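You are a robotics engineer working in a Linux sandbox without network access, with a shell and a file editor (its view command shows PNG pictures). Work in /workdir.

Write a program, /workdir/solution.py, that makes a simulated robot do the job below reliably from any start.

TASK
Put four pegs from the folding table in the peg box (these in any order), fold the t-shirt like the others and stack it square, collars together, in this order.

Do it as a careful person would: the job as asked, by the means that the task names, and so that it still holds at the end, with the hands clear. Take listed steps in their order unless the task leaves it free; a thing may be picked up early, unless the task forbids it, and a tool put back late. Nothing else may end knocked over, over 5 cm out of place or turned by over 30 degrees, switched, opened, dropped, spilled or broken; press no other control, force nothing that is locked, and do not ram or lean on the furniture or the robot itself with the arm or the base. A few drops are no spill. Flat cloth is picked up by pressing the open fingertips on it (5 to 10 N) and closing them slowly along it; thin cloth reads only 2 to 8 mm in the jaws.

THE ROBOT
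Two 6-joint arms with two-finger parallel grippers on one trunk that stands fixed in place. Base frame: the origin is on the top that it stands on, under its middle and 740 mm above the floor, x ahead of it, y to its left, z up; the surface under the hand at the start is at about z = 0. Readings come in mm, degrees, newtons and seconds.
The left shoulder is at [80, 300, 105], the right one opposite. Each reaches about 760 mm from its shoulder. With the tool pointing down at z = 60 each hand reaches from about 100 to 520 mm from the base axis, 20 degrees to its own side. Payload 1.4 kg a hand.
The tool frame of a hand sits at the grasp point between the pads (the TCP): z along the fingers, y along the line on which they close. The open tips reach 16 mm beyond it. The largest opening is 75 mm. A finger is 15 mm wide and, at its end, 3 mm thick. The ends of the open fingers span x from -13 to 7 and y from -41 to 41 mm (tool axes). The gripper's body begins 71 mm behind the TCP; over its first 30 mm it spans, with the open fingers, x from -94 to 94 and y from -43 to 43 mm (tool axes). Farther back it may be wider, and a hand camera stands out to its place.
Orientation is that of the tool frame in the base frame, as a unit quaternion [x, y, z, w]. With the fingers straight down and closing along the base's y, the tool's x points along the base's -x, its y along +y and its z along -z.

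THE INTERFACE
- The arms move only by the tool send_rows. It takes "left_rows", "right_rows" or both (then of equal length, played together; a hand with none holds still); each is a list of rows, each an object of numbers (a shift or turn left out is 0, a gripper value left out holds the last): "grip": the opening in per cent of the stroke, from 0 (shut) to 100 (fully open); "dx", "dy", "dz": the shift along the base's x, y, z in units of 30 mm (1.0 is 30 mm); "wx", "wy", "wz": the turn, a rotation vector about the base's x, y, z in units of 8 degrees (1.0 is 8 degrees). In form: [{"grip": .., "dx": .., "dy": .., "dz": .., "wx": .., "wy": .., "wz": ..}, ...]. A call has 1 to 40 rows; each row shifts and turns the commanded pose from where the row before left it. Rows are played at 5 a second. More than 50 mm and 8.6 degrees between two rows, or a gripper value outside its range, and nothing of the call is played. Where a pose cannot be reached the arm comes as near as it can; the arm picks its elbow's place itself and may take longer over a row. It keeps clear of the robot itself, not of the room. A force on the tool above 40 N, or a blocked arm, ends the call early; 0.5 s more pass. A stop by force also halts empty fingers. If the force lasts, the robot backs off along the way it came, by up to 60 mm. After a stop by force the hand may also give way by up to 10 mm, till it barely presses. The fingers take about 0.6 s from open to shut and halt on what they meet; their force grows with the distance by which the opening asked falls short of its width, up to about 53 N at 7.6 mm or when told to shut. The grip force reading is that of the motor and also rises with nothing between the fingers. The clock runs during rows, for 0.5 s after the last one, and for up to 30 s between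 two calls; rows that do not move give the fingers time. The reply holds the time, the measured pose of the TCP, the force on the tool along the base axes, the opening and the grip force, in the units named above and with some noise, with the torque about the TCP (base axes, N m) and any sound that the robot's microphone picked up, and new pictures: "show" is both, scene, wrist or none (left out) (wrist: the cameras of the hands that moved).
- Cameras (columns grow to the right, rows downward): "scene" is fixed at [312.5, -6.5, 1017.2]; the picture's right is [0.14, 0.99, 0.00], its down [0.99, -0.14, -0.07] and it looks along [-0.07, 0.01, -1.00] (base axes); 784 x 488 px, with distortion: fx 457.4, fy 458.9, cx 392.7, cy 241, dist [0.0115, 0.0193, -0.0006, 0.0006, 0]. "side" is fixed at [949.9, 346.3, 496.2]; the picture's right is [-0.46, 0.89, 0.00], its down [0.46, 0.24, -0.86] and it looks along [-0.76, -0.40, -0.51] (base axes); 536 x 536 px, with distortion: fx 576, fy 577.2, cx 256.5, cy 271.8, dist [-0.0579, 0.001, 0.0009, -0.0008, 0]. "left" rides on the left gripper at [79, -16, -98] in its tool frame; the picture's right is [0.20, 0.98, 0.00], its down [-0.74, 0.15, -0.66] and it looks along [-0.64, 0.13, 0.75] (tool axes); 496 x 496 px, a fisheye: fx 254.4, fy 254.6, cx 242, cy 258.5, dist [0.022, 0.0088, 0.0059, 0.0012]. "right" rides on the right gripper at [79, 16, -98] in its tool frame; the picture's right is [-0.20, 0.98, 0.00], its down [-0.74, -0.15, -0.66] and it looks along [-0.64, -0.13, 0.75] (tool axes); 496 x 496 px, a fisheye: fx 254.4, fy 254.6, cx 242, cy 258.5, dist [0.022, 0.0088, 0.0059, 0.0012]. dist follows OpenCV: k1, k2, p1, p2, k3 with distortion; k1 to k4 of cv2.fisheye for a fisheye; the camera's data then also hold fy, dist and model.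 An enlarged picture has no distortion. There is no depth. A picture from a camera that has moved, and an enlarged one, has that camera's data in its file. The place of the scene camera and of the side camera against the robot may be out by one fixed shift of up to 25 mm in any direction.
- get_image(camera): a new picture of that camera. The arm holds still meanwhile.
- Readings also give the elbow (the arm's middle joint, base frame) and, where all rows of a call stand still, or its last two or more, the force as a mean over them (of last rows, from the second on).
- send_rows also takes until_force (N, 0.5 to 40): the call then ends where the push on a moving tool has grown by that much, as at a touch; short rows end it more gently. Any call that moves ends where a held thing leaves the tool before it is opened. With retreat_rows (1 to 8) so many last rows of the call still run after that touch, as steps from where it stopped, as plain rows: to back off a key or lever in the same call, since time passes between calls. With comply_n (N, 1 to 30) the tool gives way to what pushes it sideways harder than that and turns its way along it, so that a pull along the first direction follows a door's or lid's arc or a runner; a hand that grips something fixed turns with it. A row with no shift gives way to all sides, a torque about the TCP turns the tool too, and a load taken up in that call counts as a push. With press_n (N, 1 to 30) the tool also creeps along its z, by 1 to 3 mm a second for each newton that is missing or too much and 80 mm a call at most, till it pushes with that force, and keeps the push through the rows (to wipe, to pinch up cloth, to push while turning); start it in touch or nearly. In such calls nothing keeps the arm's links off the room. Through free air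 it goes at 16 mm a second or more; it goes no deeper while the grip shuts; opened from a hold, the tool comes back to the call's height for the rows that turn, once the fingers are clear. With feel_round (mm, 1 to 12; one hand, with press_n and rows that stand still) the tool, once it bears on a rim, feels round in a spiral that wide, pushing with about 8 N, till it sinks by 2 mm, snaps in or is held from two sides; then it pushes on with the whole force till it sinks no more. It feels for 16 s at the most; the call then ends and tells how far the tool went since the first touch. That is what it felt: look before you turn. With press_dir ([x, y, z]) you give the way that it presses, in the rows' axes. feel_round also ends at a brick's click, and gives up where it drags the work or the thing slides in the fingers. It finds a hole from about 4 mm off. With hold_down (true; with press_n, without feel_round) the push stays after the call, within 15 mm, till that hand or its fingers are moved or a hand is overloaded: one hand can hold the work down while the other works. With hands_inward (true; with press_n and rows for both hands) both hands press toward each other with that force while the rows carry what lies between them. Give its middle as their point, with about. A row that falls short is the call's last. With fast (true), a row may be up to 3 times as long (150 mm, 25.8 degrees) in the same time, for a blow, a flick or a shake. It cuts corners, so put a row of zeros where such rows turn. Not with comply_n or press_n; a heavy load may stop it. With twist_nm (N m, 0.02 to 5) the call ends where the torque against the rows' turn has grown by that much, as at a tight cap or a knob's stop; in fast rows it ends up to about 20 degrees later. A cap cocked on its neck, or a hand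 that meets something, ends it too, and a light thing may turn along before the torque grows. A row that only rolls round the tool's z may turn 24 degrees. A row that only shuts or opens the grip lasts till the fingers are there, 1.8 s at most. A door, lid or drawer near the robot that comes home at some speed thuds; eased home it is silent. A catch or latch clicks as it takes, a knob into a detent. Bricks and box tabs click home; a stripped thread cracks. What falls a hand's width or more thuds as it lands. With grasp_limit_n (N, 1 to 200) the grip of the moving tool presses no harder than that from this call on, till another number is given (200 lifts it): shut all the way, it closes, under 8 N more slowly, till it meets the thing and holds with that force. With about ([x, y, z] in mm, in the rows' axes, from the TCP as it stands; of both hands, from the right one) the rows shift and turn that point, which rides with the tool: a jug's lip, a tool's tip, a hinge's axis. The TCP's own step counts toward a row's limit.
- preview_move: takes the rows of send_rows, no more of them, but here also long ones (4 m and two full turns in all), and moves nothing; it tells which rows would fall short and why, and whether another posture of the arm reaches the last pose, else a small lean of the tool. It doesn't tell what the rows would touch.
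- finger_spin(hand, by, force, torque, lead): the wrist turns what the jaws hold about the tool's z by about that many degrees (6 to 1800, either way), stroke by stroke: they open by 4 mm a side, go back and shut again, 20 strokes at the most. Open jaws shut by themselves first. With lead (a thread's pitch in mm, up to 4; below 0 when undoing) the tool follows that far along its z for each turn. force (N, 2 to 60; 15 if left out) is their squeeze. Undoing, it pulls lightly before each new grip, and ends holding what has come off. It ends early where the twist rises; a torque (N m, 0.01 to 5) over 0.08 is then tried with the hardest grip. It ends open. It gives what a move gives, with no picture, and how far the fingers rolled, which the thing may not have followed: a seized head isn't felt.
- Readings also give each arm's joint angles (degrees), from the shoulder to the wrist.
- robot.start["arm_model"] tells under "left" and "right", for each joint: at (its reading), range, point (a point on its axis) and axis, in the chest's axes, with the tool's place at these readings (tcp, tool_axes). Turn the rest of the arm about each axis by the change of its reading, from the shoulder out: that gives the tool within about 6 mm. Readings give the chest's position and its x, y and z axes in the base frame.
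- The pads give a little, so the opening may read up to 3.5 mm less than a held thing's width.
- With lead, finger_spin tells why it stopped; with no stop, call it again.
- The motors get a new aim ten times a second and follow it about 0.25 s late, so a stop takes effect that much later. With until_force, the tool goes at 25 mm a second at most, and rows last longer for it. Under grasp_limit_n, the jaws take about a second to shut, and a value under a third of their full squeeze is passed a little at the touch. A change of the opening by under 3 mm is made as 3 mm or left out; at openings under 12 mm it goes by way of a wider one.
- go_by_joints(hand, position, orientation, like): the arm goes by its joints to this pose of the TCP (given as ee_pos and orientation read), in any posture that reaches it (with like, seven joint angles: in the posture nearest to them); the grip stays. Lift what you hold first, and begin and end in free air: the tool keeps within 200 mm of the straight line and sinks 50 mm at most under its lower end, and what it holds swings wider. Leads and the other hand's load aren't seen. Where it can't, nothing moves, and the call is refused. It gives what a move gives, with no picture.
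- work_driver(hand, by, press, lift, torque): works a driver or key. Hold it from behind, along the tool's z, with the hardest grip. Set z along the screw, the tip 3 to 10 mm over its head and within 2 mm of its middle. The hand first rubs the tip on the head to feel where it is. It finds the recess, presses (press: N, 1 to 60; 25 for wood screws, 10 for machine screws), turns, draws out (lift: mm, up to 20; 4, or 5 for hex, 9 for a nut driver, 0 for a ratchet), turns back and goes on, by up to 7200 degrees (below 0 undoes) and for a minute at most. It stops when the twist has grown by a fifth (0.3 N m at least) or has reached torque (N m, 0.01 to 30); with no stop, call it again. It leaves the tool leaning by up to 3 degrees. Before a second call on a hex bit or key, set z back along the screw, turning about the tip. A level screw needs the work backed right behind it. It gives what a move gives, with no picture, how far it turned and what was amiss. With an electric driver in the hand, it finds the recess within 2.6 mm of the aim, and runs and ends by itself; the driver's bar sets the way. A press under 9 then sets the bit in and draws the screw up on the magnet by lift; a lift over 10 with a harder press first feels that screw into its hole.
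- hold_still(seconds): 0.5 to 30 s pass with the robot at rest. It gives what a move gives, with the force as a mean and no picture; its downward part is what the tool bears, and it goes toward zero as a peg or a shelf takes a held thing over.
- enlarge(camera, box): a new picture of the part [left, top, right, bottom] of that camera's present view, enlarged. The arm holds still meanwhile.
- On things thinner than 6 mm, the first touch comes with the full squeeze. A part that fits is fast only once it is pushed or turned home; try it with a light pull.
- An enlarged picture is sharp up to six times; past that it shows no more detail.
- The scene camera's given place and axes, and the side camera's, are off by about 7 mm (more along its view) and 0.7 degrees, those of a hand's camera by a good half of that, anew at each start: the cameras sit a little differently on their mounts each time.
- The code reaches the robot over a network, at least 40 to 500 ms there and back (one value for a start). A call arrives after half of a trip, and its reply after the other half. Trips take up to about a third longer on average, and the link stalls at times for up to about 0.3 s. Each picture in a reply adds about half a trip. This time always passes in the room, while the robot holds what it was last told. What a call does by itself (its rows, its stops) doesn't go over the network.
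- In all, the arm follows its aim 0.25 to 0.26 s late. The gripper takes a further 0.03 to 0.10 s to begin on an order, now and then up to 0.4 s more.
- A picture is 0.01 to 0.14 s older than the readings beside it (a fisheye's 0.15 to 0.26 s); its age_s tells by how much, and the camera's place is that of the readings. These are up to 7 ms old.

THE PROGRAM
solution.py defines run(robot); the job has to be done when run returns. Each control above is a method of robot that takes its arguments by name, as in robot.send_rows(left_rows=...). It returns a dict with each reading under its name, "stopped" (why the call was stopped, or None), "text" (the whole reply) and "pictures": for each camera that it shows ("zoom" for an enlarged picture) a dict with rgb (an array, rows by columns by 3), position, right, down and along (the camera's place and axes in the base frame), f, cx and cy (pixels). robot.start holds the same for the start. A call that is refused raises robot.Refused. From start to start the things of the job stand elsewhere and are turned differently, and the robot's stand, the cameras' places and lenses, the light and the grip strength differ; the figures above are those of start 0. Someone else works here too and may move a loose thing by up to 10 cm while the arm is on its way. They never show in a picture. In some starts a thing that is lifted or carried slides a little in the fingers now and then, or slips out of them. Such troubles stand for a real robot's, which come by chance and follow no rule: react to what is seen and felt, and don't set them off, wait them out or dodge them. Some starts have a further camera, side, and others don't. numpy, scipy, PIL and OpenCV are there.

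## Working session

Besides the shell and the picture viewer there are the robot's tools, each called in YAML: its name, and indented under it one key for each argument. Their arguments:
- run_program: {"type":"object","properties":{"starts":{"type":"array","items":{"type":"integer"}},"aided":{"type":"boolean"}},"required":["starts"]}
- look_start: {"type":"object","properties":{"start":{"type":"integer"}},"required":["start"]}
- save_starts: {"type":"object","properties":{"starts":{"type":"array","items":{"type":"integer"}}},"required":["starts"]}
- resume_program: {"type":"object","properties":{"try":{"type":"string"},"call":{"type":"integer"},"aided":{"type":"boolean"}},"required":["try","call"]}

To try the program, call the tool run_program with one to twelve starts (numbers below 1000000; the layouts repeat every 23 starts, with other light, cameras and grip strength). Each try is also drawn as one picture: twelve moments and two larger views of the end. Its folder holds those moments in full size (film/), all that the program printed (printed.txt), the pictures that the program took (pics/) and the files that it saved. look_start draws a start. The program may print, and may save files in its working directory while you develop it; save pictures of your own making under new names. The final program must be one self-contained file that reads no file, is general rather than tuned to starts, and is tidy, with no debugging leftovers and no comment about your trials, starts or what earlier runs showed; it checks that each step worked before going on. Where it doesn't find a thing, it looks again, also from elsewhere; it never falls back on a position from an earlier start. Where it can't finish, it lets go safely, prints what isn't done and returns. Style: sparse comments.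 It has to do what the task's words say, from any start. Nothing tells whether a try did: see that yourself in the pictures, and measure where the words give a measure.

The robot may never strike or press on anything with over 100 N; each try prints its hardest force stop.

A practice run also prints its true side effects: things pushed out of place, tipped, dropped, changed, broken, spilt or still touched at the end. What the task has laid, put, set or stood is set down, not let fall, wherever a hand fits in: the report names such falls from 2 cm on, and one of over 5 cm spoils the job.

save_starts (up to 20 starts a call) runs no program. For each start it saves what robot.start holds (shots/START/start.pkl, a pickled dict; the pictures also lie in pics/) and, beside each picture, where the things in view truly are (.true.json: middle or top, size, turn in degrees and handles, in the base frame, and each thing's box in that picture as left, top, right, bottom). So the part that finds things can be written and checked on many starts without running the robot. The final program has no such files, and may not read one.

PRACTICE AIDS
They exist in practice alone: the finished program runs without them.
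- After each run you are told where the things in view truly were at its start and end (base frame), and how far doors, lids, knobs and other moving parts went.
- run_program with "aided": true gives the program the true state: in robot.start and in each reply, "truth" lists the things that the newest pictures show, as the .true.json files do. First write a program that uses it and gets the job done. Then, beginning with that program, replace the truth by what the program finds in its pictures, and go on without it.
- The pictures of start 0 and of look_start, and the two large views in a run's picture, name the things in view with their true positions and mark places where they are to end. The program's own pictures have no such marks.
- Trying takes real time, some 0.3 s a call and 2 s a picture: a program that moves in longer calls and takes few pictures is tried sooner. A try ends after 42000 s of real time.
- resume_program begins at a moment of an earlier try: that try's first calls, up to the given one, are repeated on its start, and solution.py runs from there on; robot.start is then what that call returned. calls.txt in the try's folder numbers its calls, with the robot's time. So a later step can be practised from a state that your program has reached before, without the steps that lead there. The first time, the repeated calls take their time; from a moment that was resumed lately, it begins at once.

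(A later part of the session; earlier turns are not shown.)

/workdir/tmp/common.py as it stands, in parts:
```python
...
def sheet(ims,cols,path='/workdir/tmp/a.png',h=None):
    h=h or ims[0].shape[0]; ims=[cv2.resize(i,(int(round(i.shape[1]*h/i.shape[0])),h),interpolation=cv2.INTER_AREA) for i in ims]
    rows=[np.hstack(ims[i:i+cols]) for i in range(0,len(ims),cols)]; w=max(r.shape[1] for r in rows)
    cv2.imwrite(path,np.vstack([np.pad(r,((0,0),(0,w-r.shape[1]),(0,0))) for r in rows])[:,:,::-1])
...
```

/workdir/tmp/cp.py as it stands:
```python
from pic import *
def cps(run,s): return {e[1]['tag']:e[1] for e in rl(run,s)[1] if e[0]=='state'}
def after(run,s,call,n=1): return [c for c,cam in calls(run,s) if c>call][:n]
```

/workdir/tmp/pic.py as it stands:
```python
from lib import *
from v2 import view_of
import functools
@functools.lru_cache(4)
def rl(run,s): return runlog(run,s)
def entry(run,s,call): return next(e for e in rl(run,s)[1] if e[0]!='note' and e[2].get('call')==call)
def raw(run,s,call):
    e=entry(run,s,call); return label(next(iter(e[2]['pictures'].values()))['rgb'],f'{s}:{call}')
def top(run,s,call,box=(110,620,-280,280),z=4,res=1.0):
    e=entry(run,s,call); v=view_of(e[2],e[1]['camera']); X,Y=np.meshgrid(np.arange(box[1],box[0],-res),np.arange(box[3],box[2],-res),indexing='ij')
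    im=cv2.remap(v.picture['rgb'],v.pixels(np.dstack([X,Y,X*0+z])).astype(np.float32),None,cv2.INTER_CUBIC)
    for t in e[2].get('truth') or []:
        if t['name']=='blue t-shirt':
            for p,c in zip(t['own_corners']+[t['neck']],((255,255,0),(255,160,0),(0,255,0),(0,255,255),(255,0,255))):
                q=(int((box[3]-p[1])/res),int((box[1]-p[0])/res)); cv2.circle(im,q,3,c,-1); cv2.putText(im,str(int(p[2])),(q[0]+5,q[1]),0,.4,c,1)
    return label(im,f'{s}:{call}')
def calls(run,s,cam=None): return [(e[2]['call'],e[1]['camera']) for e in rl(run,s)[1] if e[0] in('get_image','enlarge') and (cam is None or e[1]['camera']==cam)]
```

View /workdir/tmp/a.png

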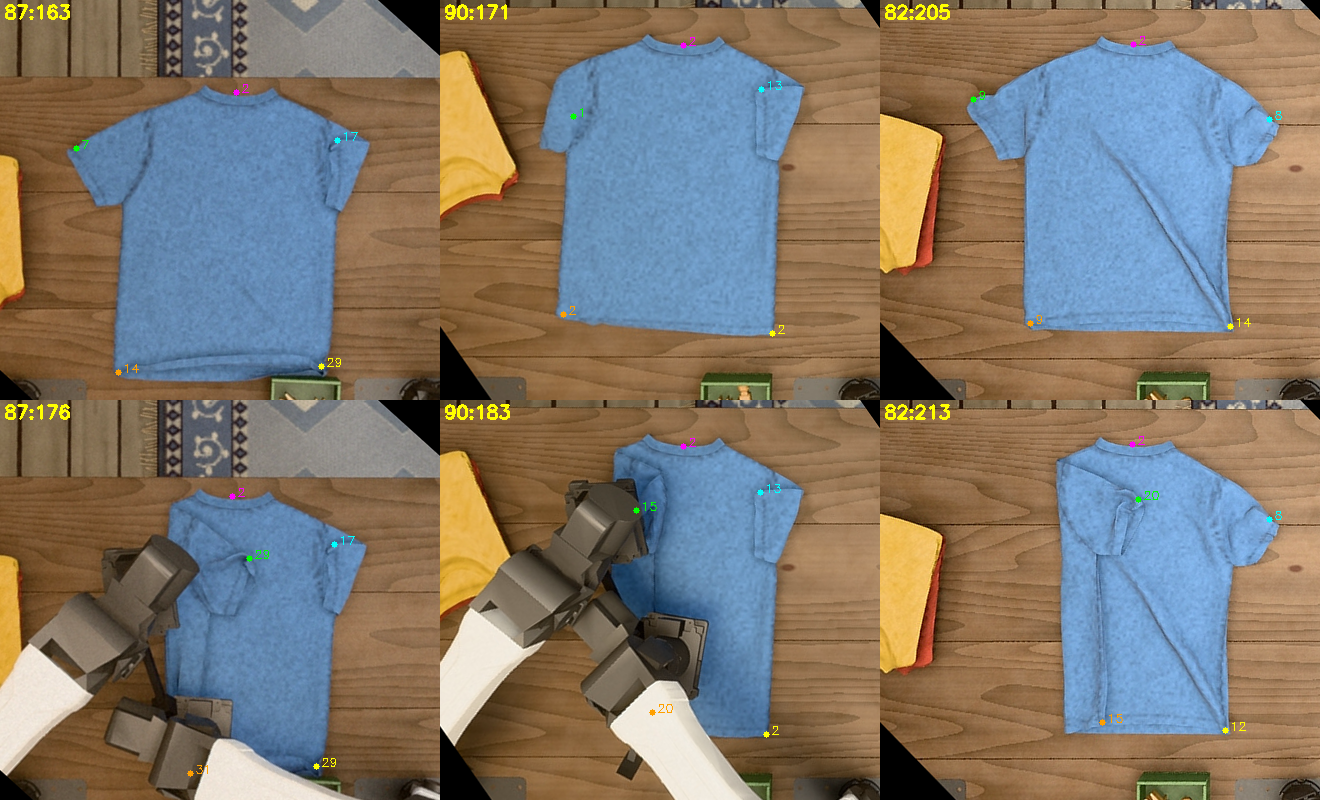

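```bash
cd /workdir; for s in 69 72 70; do echo == $s; grep -v '# shirt' runs/018_start$s/log.txt | grep -B7 -A4 '^carry failed' | cut -c1-330; done; echo; grep -c 'meet the other' runs/018_start*/log.txt | tr '\n' ' '; echo; grep -h -o -E "the (left|right) [a-z ]+ (leant|touched|struck|pressed)[^,;]*(, up to [0-9]+ N)?" runs/018_start*/log.txt | sort | uniq -c
```

```text
== 69
  #216 t=328.8 +76s send_rows 8 l[424, 123, 466] w3.2 F[1, 0, 2] r[422, -146, 467] w2.5 F[3, 4, 9]
  #217 t=329.7 +19s send_rows 1 l[422, 128, 468] w3.2 F[-3, 1, -6] r[421, -150, 467] w2.5 F[3, 2, 7]
stretch 276.2 1.67 -3.98
  #218 t=330.7 +22s send_rows 1 l[424, 131, 464] w3.2 F[-2, 3, -8] r[422, -156, 468] w2.5 F[2, 2, 4]
stretch 288.2 5.94 -3.98
lay 288.2 40 540
  #219 t=335.7 +157s send_rows 21 l[173, 128, 23] w3.2 F[3, -5, 3] r[186, -153, 32] w2.5 F[0, 0, 0] right hand out of reach, approached as far as the arm can: row 21 (row 21: the arm would meet the other arm; short by 14.0 mm and 0.0 degrees)
carry failed time: 335.7
left_ee_pos: [173.7, 120.0, 23.1]
left_orientation: [0.703, 0.711, 0.012, 0.018]
left_ft_force: [2.9, -5.1, 2.9]
left_torque: [0.07, 0.06, -0.1]
== 72
stretch 427.13 3.27 2.06
  #177 t=321.1 +23s send_rows 1 l[455, 187, 404] w2.0 F[4, -4, 7] r[380, -251, 403] w3.2 F[1, 0, 2]
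stretch 451.13 5.13 2.06
  #178 t=321.9 +18s send_rows 1 l[458, 196, 401] w2.0 F[-4, -2, -7] r[376, -260, 403] w3.2 F[4, 2, 7]
stretch 475.13 9.27 2.06
lay 465.87 30 465
  #179 t=326.4 +134s send_rows 18 l[266, 218, 71] w2.0 F[3, 2, -1] r[130, -209, 26] w3.2 F[-2, 1, -2] heard: thud, thud stopped in row 18 (left hand): the force on the tool passed its limit at 40 N (the readings are from after the stop); the commanded pose is now the measured one
carry failed time: 326.4
left_ee_pos: [266.2, 218.6, 69.2]
left_orientation: [0.842, 0.521, 0.09, 0.109]
left_ft_force: [3.1, 2.2, -0.6]
left_torque: [0.02, 0.13, -0.08]
== 70
  #258 t=None +5s preview_move   every row is in reach
pinch {'left': [531.7, 216.0, 64.0, -120.8, 0.0, -0.0], 'right': [451.9, 104.3, 64.5, 59.2, 18.4, 30.9]}
  #259 t=570.1 +11s send_rows 16 l[529, 221, 122] w35.0 F[-5, 2, -1] r[454, 107, 121] w34.8 F[9, 8, 4]
  #260 t=572.1 +28s send_rows 6 l[527, 219, 63] w35.0 F[10, -1, 5] r[456, 111, 64] w34.8 F[2, 3, 5]
lacking 0 {'left': 0.15, 'right': 0.0} {'left': [-4.4, 3.5, -1.2], 'right': [4.4, 6.9, -0.3]}
  #261 t=573.8 +63s send_rows 5 l[523, 224, 62] w4.2 F[5, -2, 5] r[453, 114, 64] w15.8 F[3, 0, 4]
  #262 t=577.1 +72s send_rows 14 l[445, 264, 312] w4.0 F[-2, 0, -2] r[381, 152, 314] w0.0 F[-6, -10, -8] stopped in row 11 (right hand): the held thing left the tool; the commanded pose is now the measured one
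carry failed time: 577.1
left_ee_pos: [437.2, 264.4, 319.6]
left_orientation: [0.819, 0.507, 0.199, 0.179]
left_ft_force: [-2.5, -0.2, -1.9]
left_torque: [0.04, 0.01, 0.01]

runs/018_start69/log.txt:1 runs/018_start70/log.txt:4 runs/018_start71/log.txt:0 runs/018_start72/log.txt:0 runs/018_start73/log.txt:14 runs/018_start75/log.txt:14 runs/018_start76/log.txt:0 runs/018_start77/log.txt:0 runs/018_start82/log.txt:1 runs/018_start87/log.txt:6 runs/018_start88/log.txt:0 runs/018_start90/log.txt:10 
      1 the left forearm leant on something, up to 10 N
      1 the left forearm leant on something, up to 6 N
      1 the left forearm leant on something, up to 8 N
      1 the right forearm leant on something, up to 4 N
      2 the right forearm leant on something, up to 5 N
      1 the right forearm leant on something, up to 8 N
```

```bash
cd /workdir; for s in 75 77 82; do echo == $s; awk '/^CHECKPOINT (packet|stacked)|^FAILED time/{f=1} f' runs/018_start$s/log.txt | grep -E '^(CHECK|FAILED|push|left|pile at|TRUTH|plan|floor)' | cut -c1-200 | sed -E 's/^(push [a-z]+ [-0-9.]+ [-0-9.]+ [-0-9.]+ [-0-9.]+ \[\[[^]]*\], [^]]*\] \[\[[^]]*\], [^]]*\]).*/\1/' | tail -42; done
```

```text
== 75
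push left 0.0 0.0 -28.5 95.0 [[425.8, 262.8], -32.8] [[490.5, 193.2], -61.3]
floor 18.18
pushed [2.6, -0.5, 10.2] 17.89
pile at [426.9, 263.1] 146.84 216.88 177.56 [[425.8, 262.8], -32.8]
TRUTH pile [[426.9, 263.1], -33.16] [['r', [406.0, 341.0, 10.0], -11.0]]
left 59.94
plan [63.3, 74.5, 77.5]
push left 0.0 0.0 -28.5 95.0 [[426.9, 263.1], -33.16] [[491.2, 193.2], -61.66]
floor 18.15
pushed [1.6, -0.3, 10.1] 17.87
pile at [427.9, 263.5] 146.39 216.95 177.65 [[426.9, 263.1], -33.16]
TRUTH pile [[427.9, 263.5], -33.61] [['r', [407.0, 341.0, 10.0], -11.0]]
left 60.85
plan [63.3, 74.5, 82.2]
push left 0.0 0.0 -28.5 95.0 [[427.9, 263.5], -33.61] [[491.6, 193.1], -62.11]
floor 18.5
pushed [-0.7, -0.8, 10.5] 18.58
pile at [427.7, 263.7] 146.23 216.32 177.04 [[427.9, 263.5], -33.61]
TRUTH pile [[427.7, 263.7], -33.77] [['r', [407.0, 342.0, 10.0], -11.0]]
left 61.17
plan [63.3, 72.4, 80.8]
push left 0.0 0.0 -28.5 95.0 [[427.7, 263.7], -33.77] [[491.2, 193.1], -62.27]
floor 18.71
pushed [-0.2, -0.8, 10.7] 18.78
pile at [427.1, 264.2] 146.06 216.61 177.75 [[427.7, 263.7], -33.77]
TRUTH pile [[427.1, 264.2], -33.94] [['r', [407.0, 342.0, 10.0], -12.0]]
left 61.51
plan [63.3, 72.6, 78.1]
push left 0.0 0.0 -28.5 95.0 [[427.1, 264.2], -33.94] [[490.5, 193.4], -62.44]
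floor 18.48
pushed [0.7, -0.7, 10.5] 18.55
pile at [426.2, 265.0] 145.83 216.7 177.46 [[427.1, 264.2], -33.94]
TRUTH pile [[426.2, 265.0], -34.17] [['r', [406.0, 343.0, 10.0], -12.0]]
left 61.97
plan [63.3, 68.6, 82.6]
push left 0.0 0.0 -28.5 95.0 [[426.2, 265.0], -34.17] [[489.2, 193.9], -62.67]
floor 18.58
pushed [0.0, -0.2, 10.6] 18.65
pile at [425.6, 265.7] 145.76 217.45 177.15 [[426.2, 265.0], -34.17]
TRUTH pile [[425.6, 265.7], -34.24] [['r', [406.0, 343.0, 10.0], -12.0]]
left 62.11
FAILED the pile is not back in its place
== 77
plan [13.1, 16.2, 21.6]
push left 270.0 9.0 16.5 55.0 [[526.0, 123.0], -57.46] [[490.5, 81.0], -40.96]
floor -4.89
pushed [2.9, 6.8, -3.3] -1.23
pile at [486.3, 79.8] 137.51 219.17 180.05 [[490.5, 81.0], -40.96]
TRUTH pile [[486.3, 79.8], -42.49] [['y', [485.0, 82.0, 31.0], -44.0], ['r', [486.0, 83.0, 10.0], -46.0]]
left -10.52
CHECKPOINT slid 280 5409
TRUTH on pile 298 [['blue t-shi', [496.0, 89.0, 53.0], None], ['folded yel', [485.0, 82.0, 31.0], 46.0], ['folded red', [486.0, 83.0, 10.0], 44.0]]
TRUTH on pile 314 [['blue t-shi', [497.0, 84.0, 53.0], None], ['folded yel', [486.0, 82.0, 31.0], 46.0], ['folded red', [486.0, 83.0, 10.0], 44.0]]
TRUTH on pile 330 [['blue t-shi', [497.0, 80.0, 51.0], None], ['folded yel', [486.0, 82.0, 31.0], 46.0], ['folded red', [486.0, 83.0, 10.0], 44.0]]
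pile at [485.6, 66.5] 45.04 233.93 224.09 [[486.3, 79.8], -42.49]
TRUTH pile [[485.6, 66.5], -44.96] [['y', [486.0, 82.0, 31.0], -44.0], ['r', [486.0, 83.0, 10.0], -46.0]]
CHECKPOINT stacked 334 6743
pile at [485.4, 66.2] 45.2 232.98 224.31 [[486.3, 79.8], -42.49]
TRUTH pile [[486.1, 79.5], -42.34] [['y', [486.0, 82.0, 31.0], -44.0], ['r', [486.0, 83.0, 10.0], -46.0]]
left 256.36
plan [42.1, 42.4, 44.9]
push left 0.0 0.0 -43.5 145.0 [[486.1, 79.5], -42.34] [[549.5, -50.9], -85.84]
floor 11.63
pushed [-0.6, 6.0, 21.7] 15.89
pile at [559.8, -66.5] 7.11 233.32 223.44 [[549.5, -50.9], -85.84]
TRUTH pile [[568.5, -56.4], -80.42] [['y', [569.0, -52.0, 31.0], -82.0], ['r', [554.0, -20.0, 10.0], -77.0]]
left 125.28
plan [24.2, 26.2, 26.7]
push left 90.0 0.0 -43.5 145.0 [[568.5, -56.4], -80.42] [[710.3, -87.0], -123.92]
floor -1.16
pushed [-5.6, -3.0, 2.1] -5.9
pile at [727.6, -35.1] 164.46 242.1 211.63 [[710.3, -87.0], -123.92]
TRUTH pile [[739.6, -29.2], -103.08] [['y', [743.0, -34.0, 31.0], -98.0], ['r', [745.0, -2.0, 10.0], -93.0]]
left 37.68
plan [109.1, 113.5, 119.0]
push left 90.0 -9.0 -7.5 25.0 [[739.6, -29.2], -103.08] [[762.1, -40.1], -110.58]
floor -4.92
pushed [-3.1, -4.4, 7.5] -7.48
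pile at [770.6, -54.0] 172.67 216.75 211.86 [[762.1, -40.1], -110.58]
TRUTH pile [[781.6, -46.4], -94.86] [['y', [776.0, -52.0, 31.0], -105.0], ['r', [787.0, -20.0, 10.0], -101.0]]
left 57.32
plan [178.1, 179.4, 191.3]
FAILED the pile is not back in its place
TRUTH final 381 [['blue t-shi', [780.0, -64.0, 51.0], None], ['folded yel', [776.0, -52.0, 31.0], -15.0], ['folded red', [787.0, -20.0, 10.0], -11.0]]
CHECKPOINT final 381 7327
== 82
CHECKPOINT packet 230 4499
TRUTH packet 230 [['blue t-shi', [259.0, -41.0, 14.0], None], ['folded yel', [378.0, 326.0, 31.0], 76.0], ['folded red', [363.0, 332.0, 10.0], 82.0]]
pile at [353.1, 353.6] 142.85 321.3 238.47 [[369.6, 307.2], 1.19]
pile at [345.2, 357.1] 149.72 335.55 236.46 [[369.6, 307.2], 1.19]
pile at [343.4, 355.9] 149.3 336.69 232.68 [[369.6, 307.2], 1.19]
FAILED the pile was lost from sight
pile at [350.8, 352.2] 143.87 320.53 239.01 [[369.6, 307.2], 1.19]
pile at [343.1, 358.2] 148.81 341.58 234.45 [[369.6, 307.2], 1.19]
pile at [343.4, 357.0] 148.91 339.8 233.37 [[369.6, 307.2], 1.19]
FAILED the pile was lost from sight
```

```bash
cd /workdir; for s in 75 82 69 72 90 88 73 70; do echo == $s; grep -E '^(CHECKPOINT (heap|slid|stacked)|push|TRUTH pile|floor)' runs/018_start$s/log.txt | sed -E 's/^(push [a-z]+ [-0-9.]+ [-0-9.]+ [-0-9.]+ [-0-9.]+) \[\[[^]]*\], [^]]*\] (\[\[[^]]*\], [^]]*\]) \[([^]]*)\].*/\1 \2 w=\3/; s/TRUTH pile/  T/; s/\.0([],])/\1/g; s/\.0 / /g' | tr '\n' ' ' | sed 's/ push/\npush/g; s/ CHECK/\nCHECK/g' | cut -c1-260 | head -$([ $s = 75 ] && echo 8 || echo 16); echo; done
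```

```text
== 75
  T [[400.4, 227.7], 7.81] []
push left 90 0 0 25 [[397, 252.4], 7.81] w=413.6, 124.1, 20.9, 4.2, 1.5, 19.6 floor 5.63
pushed [-0, -4.2, -3.4] 2.07   T [[397.2, 243.2], 9.18] []
push left 90 -9 0 55 [[397.1, 298.2], 9.18] w=398.3, 135.4, 20.9, 5.1, 3.5, 30.3 floor 8.84
pushed [-0.7, -4.4, -2.4] 3.73   T [[391.8, 287.7], 13.53] [['y', [386, 288, 31], 13], ['r', [373, 286, 10], 10]]
CHECKPOINT heap 157 1564   T [[410.8, 266], -31.42] [['r', [387, 344, 10], -9]]
push left 0 9 -28.5 95 [[487, 209.2], -59.92] w=308.3, 340.7, 24.7, 128.1, 29.9, -18.2 floor 18.21
pushed [2.9, -0.9, 10.2] 18.36   T [[413.2, 265.4], -31.77] [['r', [390, 343, 10], -9]]

== 82
  T [[368.3, 259.3], -3.6] []
push left 90 0 0 55 [[371.7, 314.2], -3.6] w=361.5, 152.7, 24.1, -115.2, 1.4, 22.0 floor 5.8
pushed [-0, -7.9, -4.6] 2.85   T [[369.6, 307.2], 1.19] [['y', [368, 304, 31], 1], ['r', [358, 312, 10], -2]]
CHECKPOINT heap 160 1025 

== 69
  T [[454.3, 349.9], -4.53] [['y', [452, 347, 31], -6], ['r', [442, 361, 10], -9]]
CHECKPOINT heap 178 919 

== 72
  T [[358.8, 307.1], -13.95] [['y', [361, 296, 31], -16], ['r', [354, 307, 10], -18]]
CHECKPOINT heap 126 819 

== 90
  T [[472.2, 276.9], 21.89] []
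push left 90 -9 0 55 [[459.9, 330.5], 21.89] w=494.9, 171.6, 19.3, -45.6, 6.2, 27.1 floor 4.86
pushed [2.2, -7.9, -1.3] 2.39   T [[456.9, 321.3], 23.12] []
CHECKPOINT heap 126 1006   T [[457.1, 321.2], 23.05] []
push left 270 0 -7.5 25 [[465.4, 297.6], 15.55] w=440.5, 429.4, 21.7, -72, 8.6, -20.2 floor 6.17
pushed [1, 3.1, 2.1] 6.2   T [[464.7, 288.1], 13.2] [] 

== 88
  T [[720.4, -134.4], -77.22] [['y', [720, -133, 31], -79], ['r', [719, -119, 10], -81]]
CHECKPOINT heap 134 851   T [[722.4, -132.7], -77.09] [['y', [720, -133, 31], -79], ['r', [719, -119, 10], -81]]
push right 180 9 -21.75 145 [[694.7, 9.6], -98.84] w=740.5, -251, -2.5, -25.5, 54.9, 26.1 floor -6.4
pushed [8.3, -10.7, 8.3] -4.84   T [[693.6, 2.4], -103.2] [['y', [694, 4, 31], -105], ['r', [705, 8, 10], -106]]
push left 0 -9 21.75 145 [[665.1, -139.8], -81.45] w=713.6, 122.5, -2.4, 14.4, 48, -36.2 floor -7.5
pushed [10.3, 9.8, 10.1] -4.93   T [[661.4, -140.7], -80.47] [['y', [662, -140, 31], -82], ['r', [662, -130, 10], -83]]
push right 180 9 21.75 145 [[590.2, -14.4], -58.72] w=701.9, -256, 0.9, 34.3, 41.2, 25.1 floor -4.21
pushed [7.6, -9.9, 8.7] -3.62   T [[588.8, -16], -66.31] []
push right 180 0 21.75 145 [[506.5, 103.4], -44.56] w=642, -126.9, 3.4, 17.3, 28.9, 45.4 floor -3.54
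pushed [13.3, -6.3, 9.7] -2.54   T [[514.5, 104.6], -48.38] []
push right 180 0 8.25 55 [[475.1, 143], -40.13] w=598.1, 15.7, 1.5, 31.1, 19.6, 52.0 floor -2.97
pushed [11.2, 0.4, 10] -2.61   T [[475.1, 143.1], -41.4] []
CHECKPOINT slid 258 4735   T [[471.5, 147.1], -40.26] []
CHECKPOINT stacked 299 5974   T [[475.1, 143.1], -41.39] []
push left 0 9 0 145 [[597.5, 65.5], -41.39] w=370.4, 212.9, 21.6, 43.7, 26.3, -23.1 floor 18.05
pushed [-0.4, 3.1, 10.3] 17.72   T [[475.1, 143.2], -41.45] []

== 73
  T [[679.7, -126.1], -108.18] [['y', [681, -121, 31], -110], ['r', [689, -115, 10], -113]]
CHECKPOINT heap 106 1011   T [[680.9, -126.3], -108.4] [['y', [681, -121, 31], -110], ['r', [689, -115, 10], -113]]
push right 180 9 16.5 55 [[682, -71.3], -91.9] w=677.7, -258.2, 1.2, -55.7, 36.9, 23.1 floor -6.67
pushed [4.3, -9.9, 7.9] -7.1   T [[685.3, -84], -94.05] [['y', [684, -80, 31], -96], ['r', [698, -69, 10], -98]]
push left 0 -9 14.25 95 [[675.5, -178.5], -79.8] w=688.9, 42.3, -1.7, 7.4, 40, -39.3 floor -2.27
pushed [12, 12.4, 12.3] -2.74   T [[668.7, -181.5], -82.89] []
push right 180 9 21.75 145 [[602.9, -52.2], -61.14] w=706.8, -300.4, 1.9, -119.6, 32.3, 22.1 floor -5.97
pushed [3, -3.6, 1.1] -4.03   T [[614.9, -45.2], -72.97] []
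push right 180 9 21.75 145 [[527.9, 70.7], -51.22] w=672.3, -158.9, 1.1, 13.6, 33.5, 44.1 floor -5.81
pushed [9.7, -5.1, 6.8] -4.65   T [[540.1, 73.3], -63.96] []
push right 180 9 21.75 145 [[435.9, 174.1], -42.21] w=615.7, -30.2, 2.4, 26.6, 20.4, 49.3 floor -5.88
pushed [12.3, -3.9, 8.2] -3.27   T [[447.6, 178.3], -54.07] []
push left 0 0 16.5 55 [[485.9, 138.8], -37.57] w=351.2, 265, 23.2, 52, 20.5, -28.3 floor 10.58
pushed [-3.4, 3.4, -2.1] 4.49   T [[492.6, 133.6], -37.7] []
CHECKPOINT slid 251 4824   T [[488.5, 136.8], -36.25] [['y', [490, 134, 31], -39], ['r', [491, 140, 10], -41]]
CHECKPOINT stacked 288 5733   T [[492.7, 132.7], -37.85] [['y', [490, 134, 31], -39], ['r', [491, 140, 10], -41]]

== 70
  T [[370.1, 370.6], -19.79] [['y', [358, 371, 31], -21], ['r', [352, 378, 10], -24]]
CHECKPOINT heap 108 812   T [[369.3, 371.2], -19.76] [['y', [357, 371, 31], -21], ['r', [352, 378, 10], -24]]
push left 0 0 0 95 [[458.7, 339.1], -19.76] w=250.6, 413.9, 24.3, 89.8, 20.7, -7.4 floor 7.64
pushed [-8.1, 0.1, -3.8] 4.05   T [[474, 339], -16.35] [['y', [463, 339, 31], -18], ['r', [458, 348, 10], -21]]
push left 270 0 0 95 [[447.3, 247.9], -16.35] w=500.5, 443, 18.9, -12.9, 9.3, -27.7 floor -0.94
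pushed [-0.7, 7.6, -3.3] 0.9   T [[442.6, 252], -19.69] [['y', [433, 254, 31], -22], ['r', [428, 260, 10], -24]]
push left 270 0 -8.25 55 [[420.3, 201.7], -27.94] w=491.4, 348.1, 20.7, 65.7, -7.4, -20.7 floor 5.97
pushed [-1, 7.9, -4.5] -0.4   T [[415.7, 207], -30.28] [['y', [407, 210, 31], -32], ['r', [404, 215, 10], -34]]
CHECKPOINT slid 223 4733   T [[415.8, 207], -30.17] [['y', [407, 210, 31], -32], ['r', [404, 215, 10], -34]]
push right 180 -9 0 95 [[342.1, 267], -30.17] w=510.9, 120.6, 3.2, 43.7, 2.3, 48.7 floor -8.14
pushed [22, 7.2, 10.8] -1.28   T [[349.1, 253.2], -24.8] [['y', [346, 251, 31], -26], ['r', [346, 254, 10], -29]]
push left 90 9 3.75 25 [[355.1, 277.4], -21.05] w=329.9, 144.3, 24.8, -119, 9.2, 20.0 floor 7.58
pushed [-10.8, -4.5, -2.4] 5.28   T [[355.4, 270], -19.45] [['y', [353, 267, 31], -21], ['r', [352, 271, 10], -23]]
push left 90 9 0 95 [[372.7, 363.4], -19.45] w=333.5, 164.4, 25, -115.4, 7.3, 20.7 floor 7.73
pushed [1.9, -9.3, -4.4] 3.6   T [[388.6, 350.8], -11.38] [['y', [377, 350, 31], -13], ['r', [374, 361, 10], -16]]
push left 90 -9 -7.5 25 [[398.8, 373.7], -18.88] w=326.3, 254.3, 25.1, -98.6, 4.3, 21.6 floor 14.09
```

```bash
cd /workdir; sed -n '/^CHECKPOINT stacked/,$p' runs/018_start88/log.txt | grep -E '^(push|TRUTH|floor|left|pile at|FAIL)' | sed -E 's/^(push [a-z]+ [-0-9.]+ [-0-9.]+ [-0-9.]+ [-0-9.]+) \[\[[^]]*\], [^]]*\] (\[\[[^]]*\], [^]]*\]) \[([^]]*)\].*/\1 \2/' | cut -c1-170 | tr '\n' ' ' | sed 's/ push /\npush /g' | cut -c1-330; echo; cd tmp; cat > v18b.py <<'E'
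from cp import *
ims=[]
c=cps('018',75)['heap']['call']; ims.append(top('018',75,[k for k,cam in calls('018',75) if k<=c and cam in('left','right','scene')][-1],(150,650,50,550),30,1.25))
ks=[k for k,cam in calls('018',75) if k>c and cam=='scene']
for k in ks[:5]: ims.append(top('018',75,k,(100,650,-50,500),30,1.375))
c=cps('018',82)['packet']['call']; ks=[k for k,cam in calls('018',82) if k>c]
for k in ks[:3]: ims.append(top('018',82,k,(120,620,80,580),30,1.25))
sheet(ims,3)
E
python3 v18b.py
```

```text
pile at [471.5, 147.1] 49.75 236.06 207.1 [[475.1, 143.1], -41.4] TRUTH pile [[475.1, 143.1], -41.39] [] left 350.4
push left 0.0 9.0 0.0 145.0 [[597.5, 65.5], -41.39] floor 18.05 pushed [-0.4, 3.1, 10.3] 17.72 pile at [471.5, 147.2] 49.69 235.71 207.01 [[475.1, 143.1], -41.39] TRUTH pile [[475.1, 143.2], -41.45] [] left 350.43
push left 0.0 9.0 0.0 145.0 [[597.5, 65.4], -41.45] floor 9.92 pushed [-5.6, 3.9, 0.5] 1.97 pile at [584.8, 64.4] 40.14 234.66 211.87 [[597.5, 65.4], -41.45] TRUTH pile [[587.7, 59.9], -51.01] [['y', [591.0, 58.0, 31.0], -51.0], ['r', [599.0, 63.0, 10.0], -53.0]] left 215.24
push left 0.0 -9.0 0.0 95.0 [[635.2, -22.4], -51.01] floor 7.84 pushed [-1.2, 5.8, 2.7] -3.3 pile at [636.7, -15.2] 43.28 237.56 212.79 [[635.2, -22.4], -51.01] TRUTH pile [[639.8, -19.6], -47.86] [['y', [639.0, -19.0, 31.0], -48.0], ['r', [646.0, -14.0, 10.0], -50.0]] left 120.24
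push right 90.0 0.0 -3.75 25.0 [[658.9, -3.4], -51.61] floor 5.55 pushed [0.2, -1.6, 4.9] -2.41 pile at [655.6, 0.1] 38.69 233.99 212.74 [[658.9, -3.4], -51.61] TRUTH pile [[658.4, -4.5], -52.45] [['y', [658.0, -3.0, 31.0], -53.0], ['r', [664.0, 0.0, 10.0], -54.0]] left 123.92
push left 0.0 0.0 -21.75 145.0 [[723.4, -134.1], -74.2] floor -2.76 pushed [0.0, 0.0, 0.0] -2.98 pile at [716.2, -83.6] 30.49 233.34 210.25 [[658.4, -4.5], -52.45] TRUTH pile [[718.3, -88.5], -60.65] [['y', [717.0, -88.0, 31.0], -64.0], ['r', [724.0, -81.0, 10.0], -65.0]] left 25.9
push left 0.0 -9.0 -7.5 25.0 [[725.4, -112.5], -68.15] floor -3.89 pushed [-0.6, 7.0, 10.2] -4.8 pile at [726.1, -106.5] 23.07 231.89 210.18 [[725.4, -112.5], -68.15] TRUTH pile [[727.6, -111.7], -68.07] [['y', [727.0, -110.0, 31.0], -71.0], ['r', [729.0, -103.0, 10.0], -72.0]] left 3.78 TRUTH final 369 [['blue t-shi', [725.0, -
```

View /workdir/tmp/a.png

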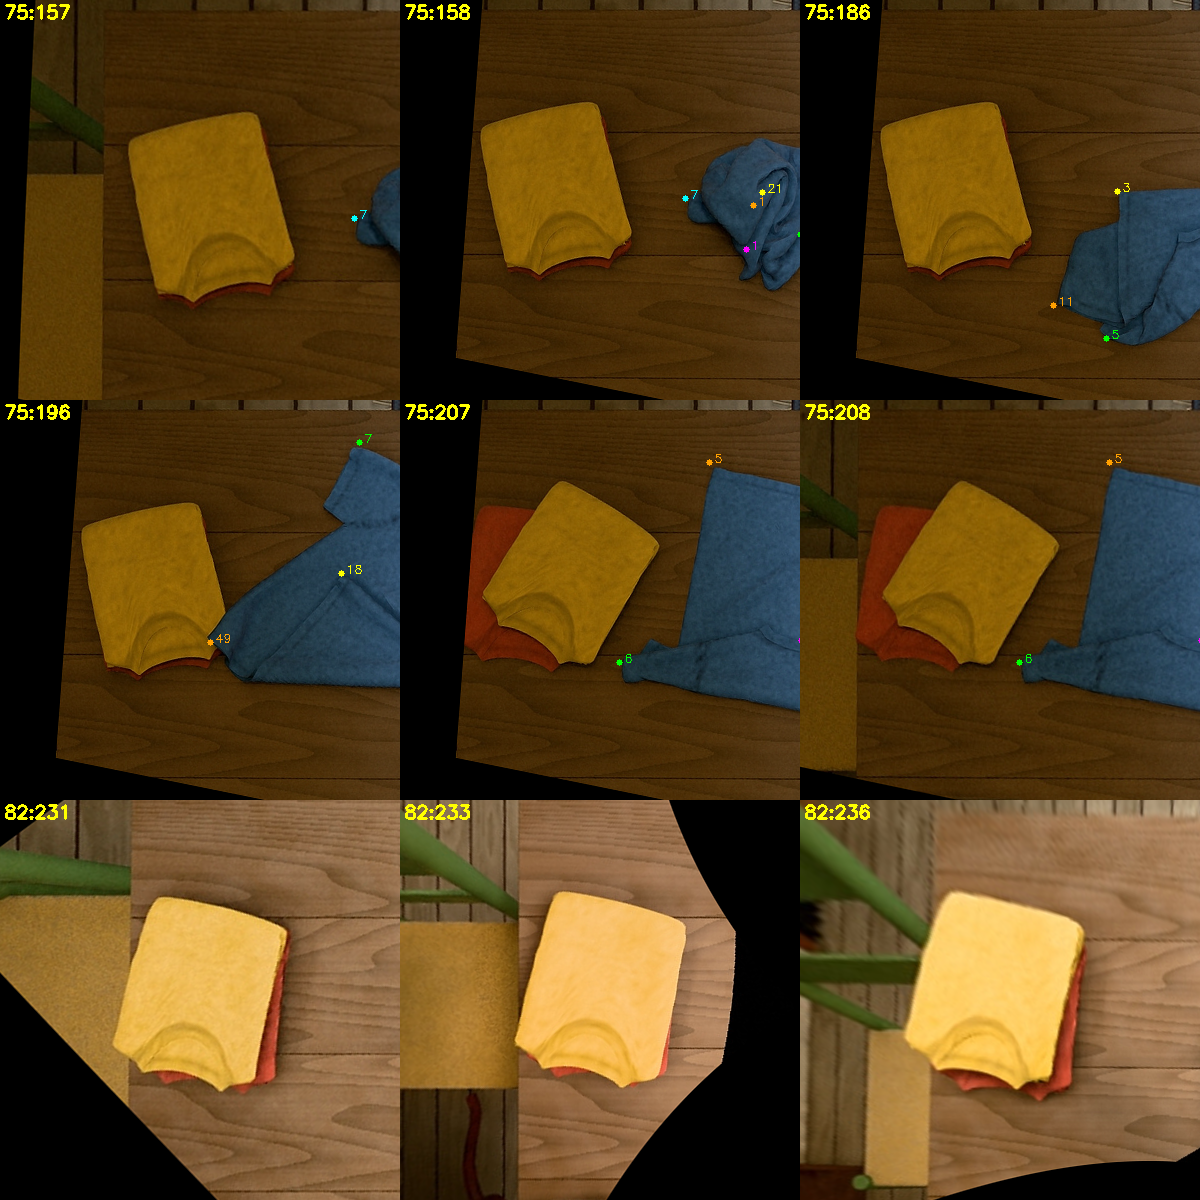

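```bash
cd /workdir/tmp; cat > v18c.py <<'E'
from cp import *
ims=[]
for s in (70,73,77,88):
    L=rl('018',s)[1]; row=[]
    for e in L:
        if e[0]=='note' and e[1][0]=='TRUTH' and e[1][1] in('packet','on pile','final'):
            k=e[1][2]; T=e[1][3]; c=[t[1] for t in T if t[0].startswith('blue')][0]
            ks=[q for q,cam in calls('018',s) if q<=k]
            kk=ks[-1]
            if e[1][1]=='on pile': kk=[q for q,cam in calls('018',s) if q<=k and cam!='scene' and cam!='side'][-1]
            row.append(top('018',s,kk,(c[0]-165,c[0]+165,c[1]-165,c[1]+165),c[2]+4,1.1))
    ims+=row+[row[0]*0]*(5-len(row))
sheet(ims,5)
E
python3 v18c.py
```

```text
(no output)
```

View /workdir/tmp/a.png

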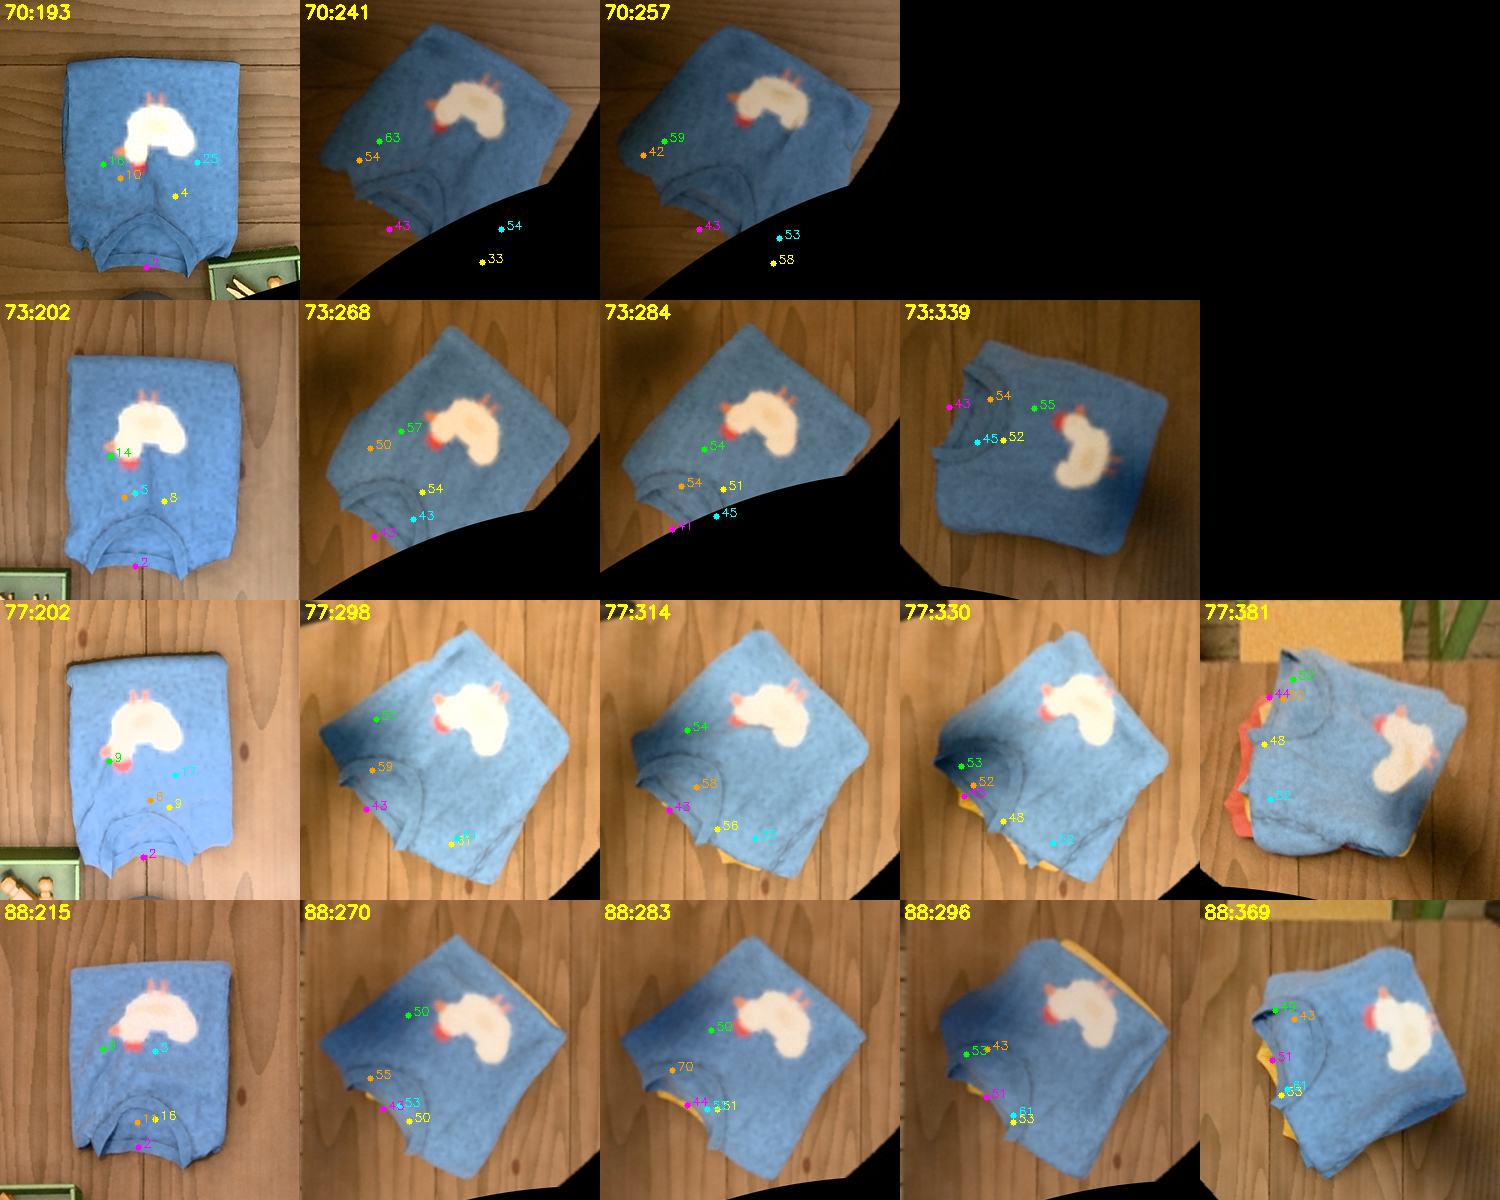

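```bash
cd /workdir/tmp; cat > v18d.py <<'E'
from cp import *
ims=[]
for s in (70,73,77,88):
    ks=calls('018',s,'side'); c=cps('018',s)['slid']['call']; print(s,ks,c)
    for k,_ in ks:
        if k>c: ims.append(raw('018',s,k))
sheet(ims[:6],3,h=500)
E
python3 v18d.py; cd ..; for s in 70 73 77 88; do echo == $s; sed -n '/^CHECKPOINT slid/,/^CHECKPOINT stacked/p' runs/018_start$s/log.txt | grep -E -A1 '^(lacking)' | grep send_rows | cut -c1-130; grep -E '^packet' runs/018_start$s/log.txt; done; ls runs/018_start73 runs/018_start73/film | head -30
```

```text
70 [(231, 'side'), (247, 'side')] 223
73 [(258, 'side'), (274, 'side')] 251
77 [(288, 'side'), (304, 'side'), (320, 'side')] 280
88 [(265, 'side'), (278, 'side'), (291, 'side')] 258
== 70
  #229 t=501.1 +55s send_rows 5 l[280, 54, 26] w3.6 F[4, -1, 12] r[285, -66, 26] w4.1 F[3, -2, 6]
  #245 t=538.5 +71s send_rows 5 l[522, 216, 63] w2.8 F[8, 0, 5] r[448, 108, 64] w3.9 F[7, 6, 6]
  #261 t=573.8 +63s send_rows 5 l[523, 224, 62] w4.2 F[5, -2, 5] r[453, 114, 64] w15.8 F[3, 0, 4]
packet [[188.1, -4.1], 0.07] [237.9, 194.0] 5.17 0.93 [-1.5, 2.0, -0.6]
packet [[188.1, -4.1], 0.08] [237.9, 193.9] 5.18 0.93 [-1.5, 2.0, -0.6]
packet [[414.2, 208.5], -33.66] [226.2, 232.6] 16.17 0.9 [-2.4, -9.8, 12.2]
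packet [[411.8, 209.3], -30.77] [217.1, 252.3] 14.6 0.87 [-4.3, -12.4, 18.3]
== 73
  #256 t=537.8 +45s send_rows 5 l[319, 46, 27] w7.2 F[0, 1, 11] r[308, -77, 21] w8.4 F[-2, -5, 8]
  #272 t=572.9 +66s send_rows 5 l[616, 130, 66] w6.4 F[4, -3, 3] r[524, 29, 61] w6.1 F[4, 1, 2]
packet [[213.8, -12.5], -1.36] [240.1, 191.4] 5.02 0.95 [-0.9, 1.2, -0.3]
packet [[213.8, -12.5], -1.36] [240.1, 191.4] 5.02 0.95 [-0.9, 1.2, -0.3]
packet [[498.3, 138.9], -39.85] [237.3, 210.1] 10.85 0.91 [-2.7, -6.2, 8.5]
packet [[487.7, 137.5], -36.98] [233.6, 204.7] 10.41 0.93 [-1.6, -4.1, 5.8]
== 77
  #286 t=586.0 +70s send_rows 5 l[296, 51, 23] w6.0 F[3, 1, 7] r[298, -61, 27] w4.4 F[2, 0, 8]
  #302 t=619.0 +68s send_rows 5 l[598, 74, 63] w4.4 F[2, -2, 2] r[508, -14, 66] w8.0 F[3, -1, 5]
  #318 t=650.3 +57s send_rows 5 l[608, 73, 60] w4.8 F[-7, 0, 2] r[510, -10, 67] w6.4 F[-2, -3, 5]
packet [[197.5, -4.0], 2.73] [231.5, 178.5] 7.46 0.94 [1.0, -1.1, 0.1]
packet [[197.5, -4.0], 2.71] [231.5, 178.5] 7.45 0.94 [1.0, -1.1, 0.1]
packet [[486.6, 84.9], -44.04] [226.5, 229.0] 15.89 0.85 [-1.2, -7.6, 20.2]
packet [[488.5, 83.1], -39.06] [216.8, 210.7] 15.36 0.91 [-6.0, -6.0, 13.8]
packet [[486.4, 81.0], -41.67] [202.6, 192.5] 25.7 0.85 [-7.0, -20.7, 33.0]
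== 88
  #263 t=509.1 +54s send_rows 5 l[324, 57, 24] w6.7 F[0, 1, 11] r[343, -64, 24] w4.0 F[-2, -4, 7]
  #276 t=539.4 +58s send_rows 5 l[581, 143, 64] w7.6 F[3, -2, 4] r[492, 44, 64] w4.2 F[-1, -1, 5]
  #289 t=568.0 +76s send_rows 5 l[568, 133, 64] w3.1 F[2, -2, 3] r[490, 40, 65] w5.0 F[0, -2, 2]
packet [[243.5, -5.7], 0.84] [219.6, 175.5] 8.23 0.95 [2.6, -0.6, -1.8]
packet [[243.2, -5.7], 0.82] [221.1, 175.4] 7.15 0.94 [2.5, -0.6, -1.8]
packet [[474.4, 151.0], -42.41] [214.0, 205.5] 19.11 0.91 [-1.2, -9.4, 10.1]
packet [[474.7, 140.0], -41.49] [211.3, 203.5] 17.25 0.93 [1.8, -8.7, 6.7]
packet [[468.7, 145.8], -37.91] [198.8, 197.9] 23.51 0.85 [0.7, -30.3, 28.0]
runs/018_start73:
calls.txt
film
film.png
log.pkl
log.txt
pics
printed.txt
solution.py

runs/018_start73/film:
00_0s.png
01_45s.png
02_99s.png
03_135s.png
04_196s.png
05_271s.png
06_413s.png
07_512s.png
08_592s.png
09_609s.png
10_685s.png
11_723s.png
```

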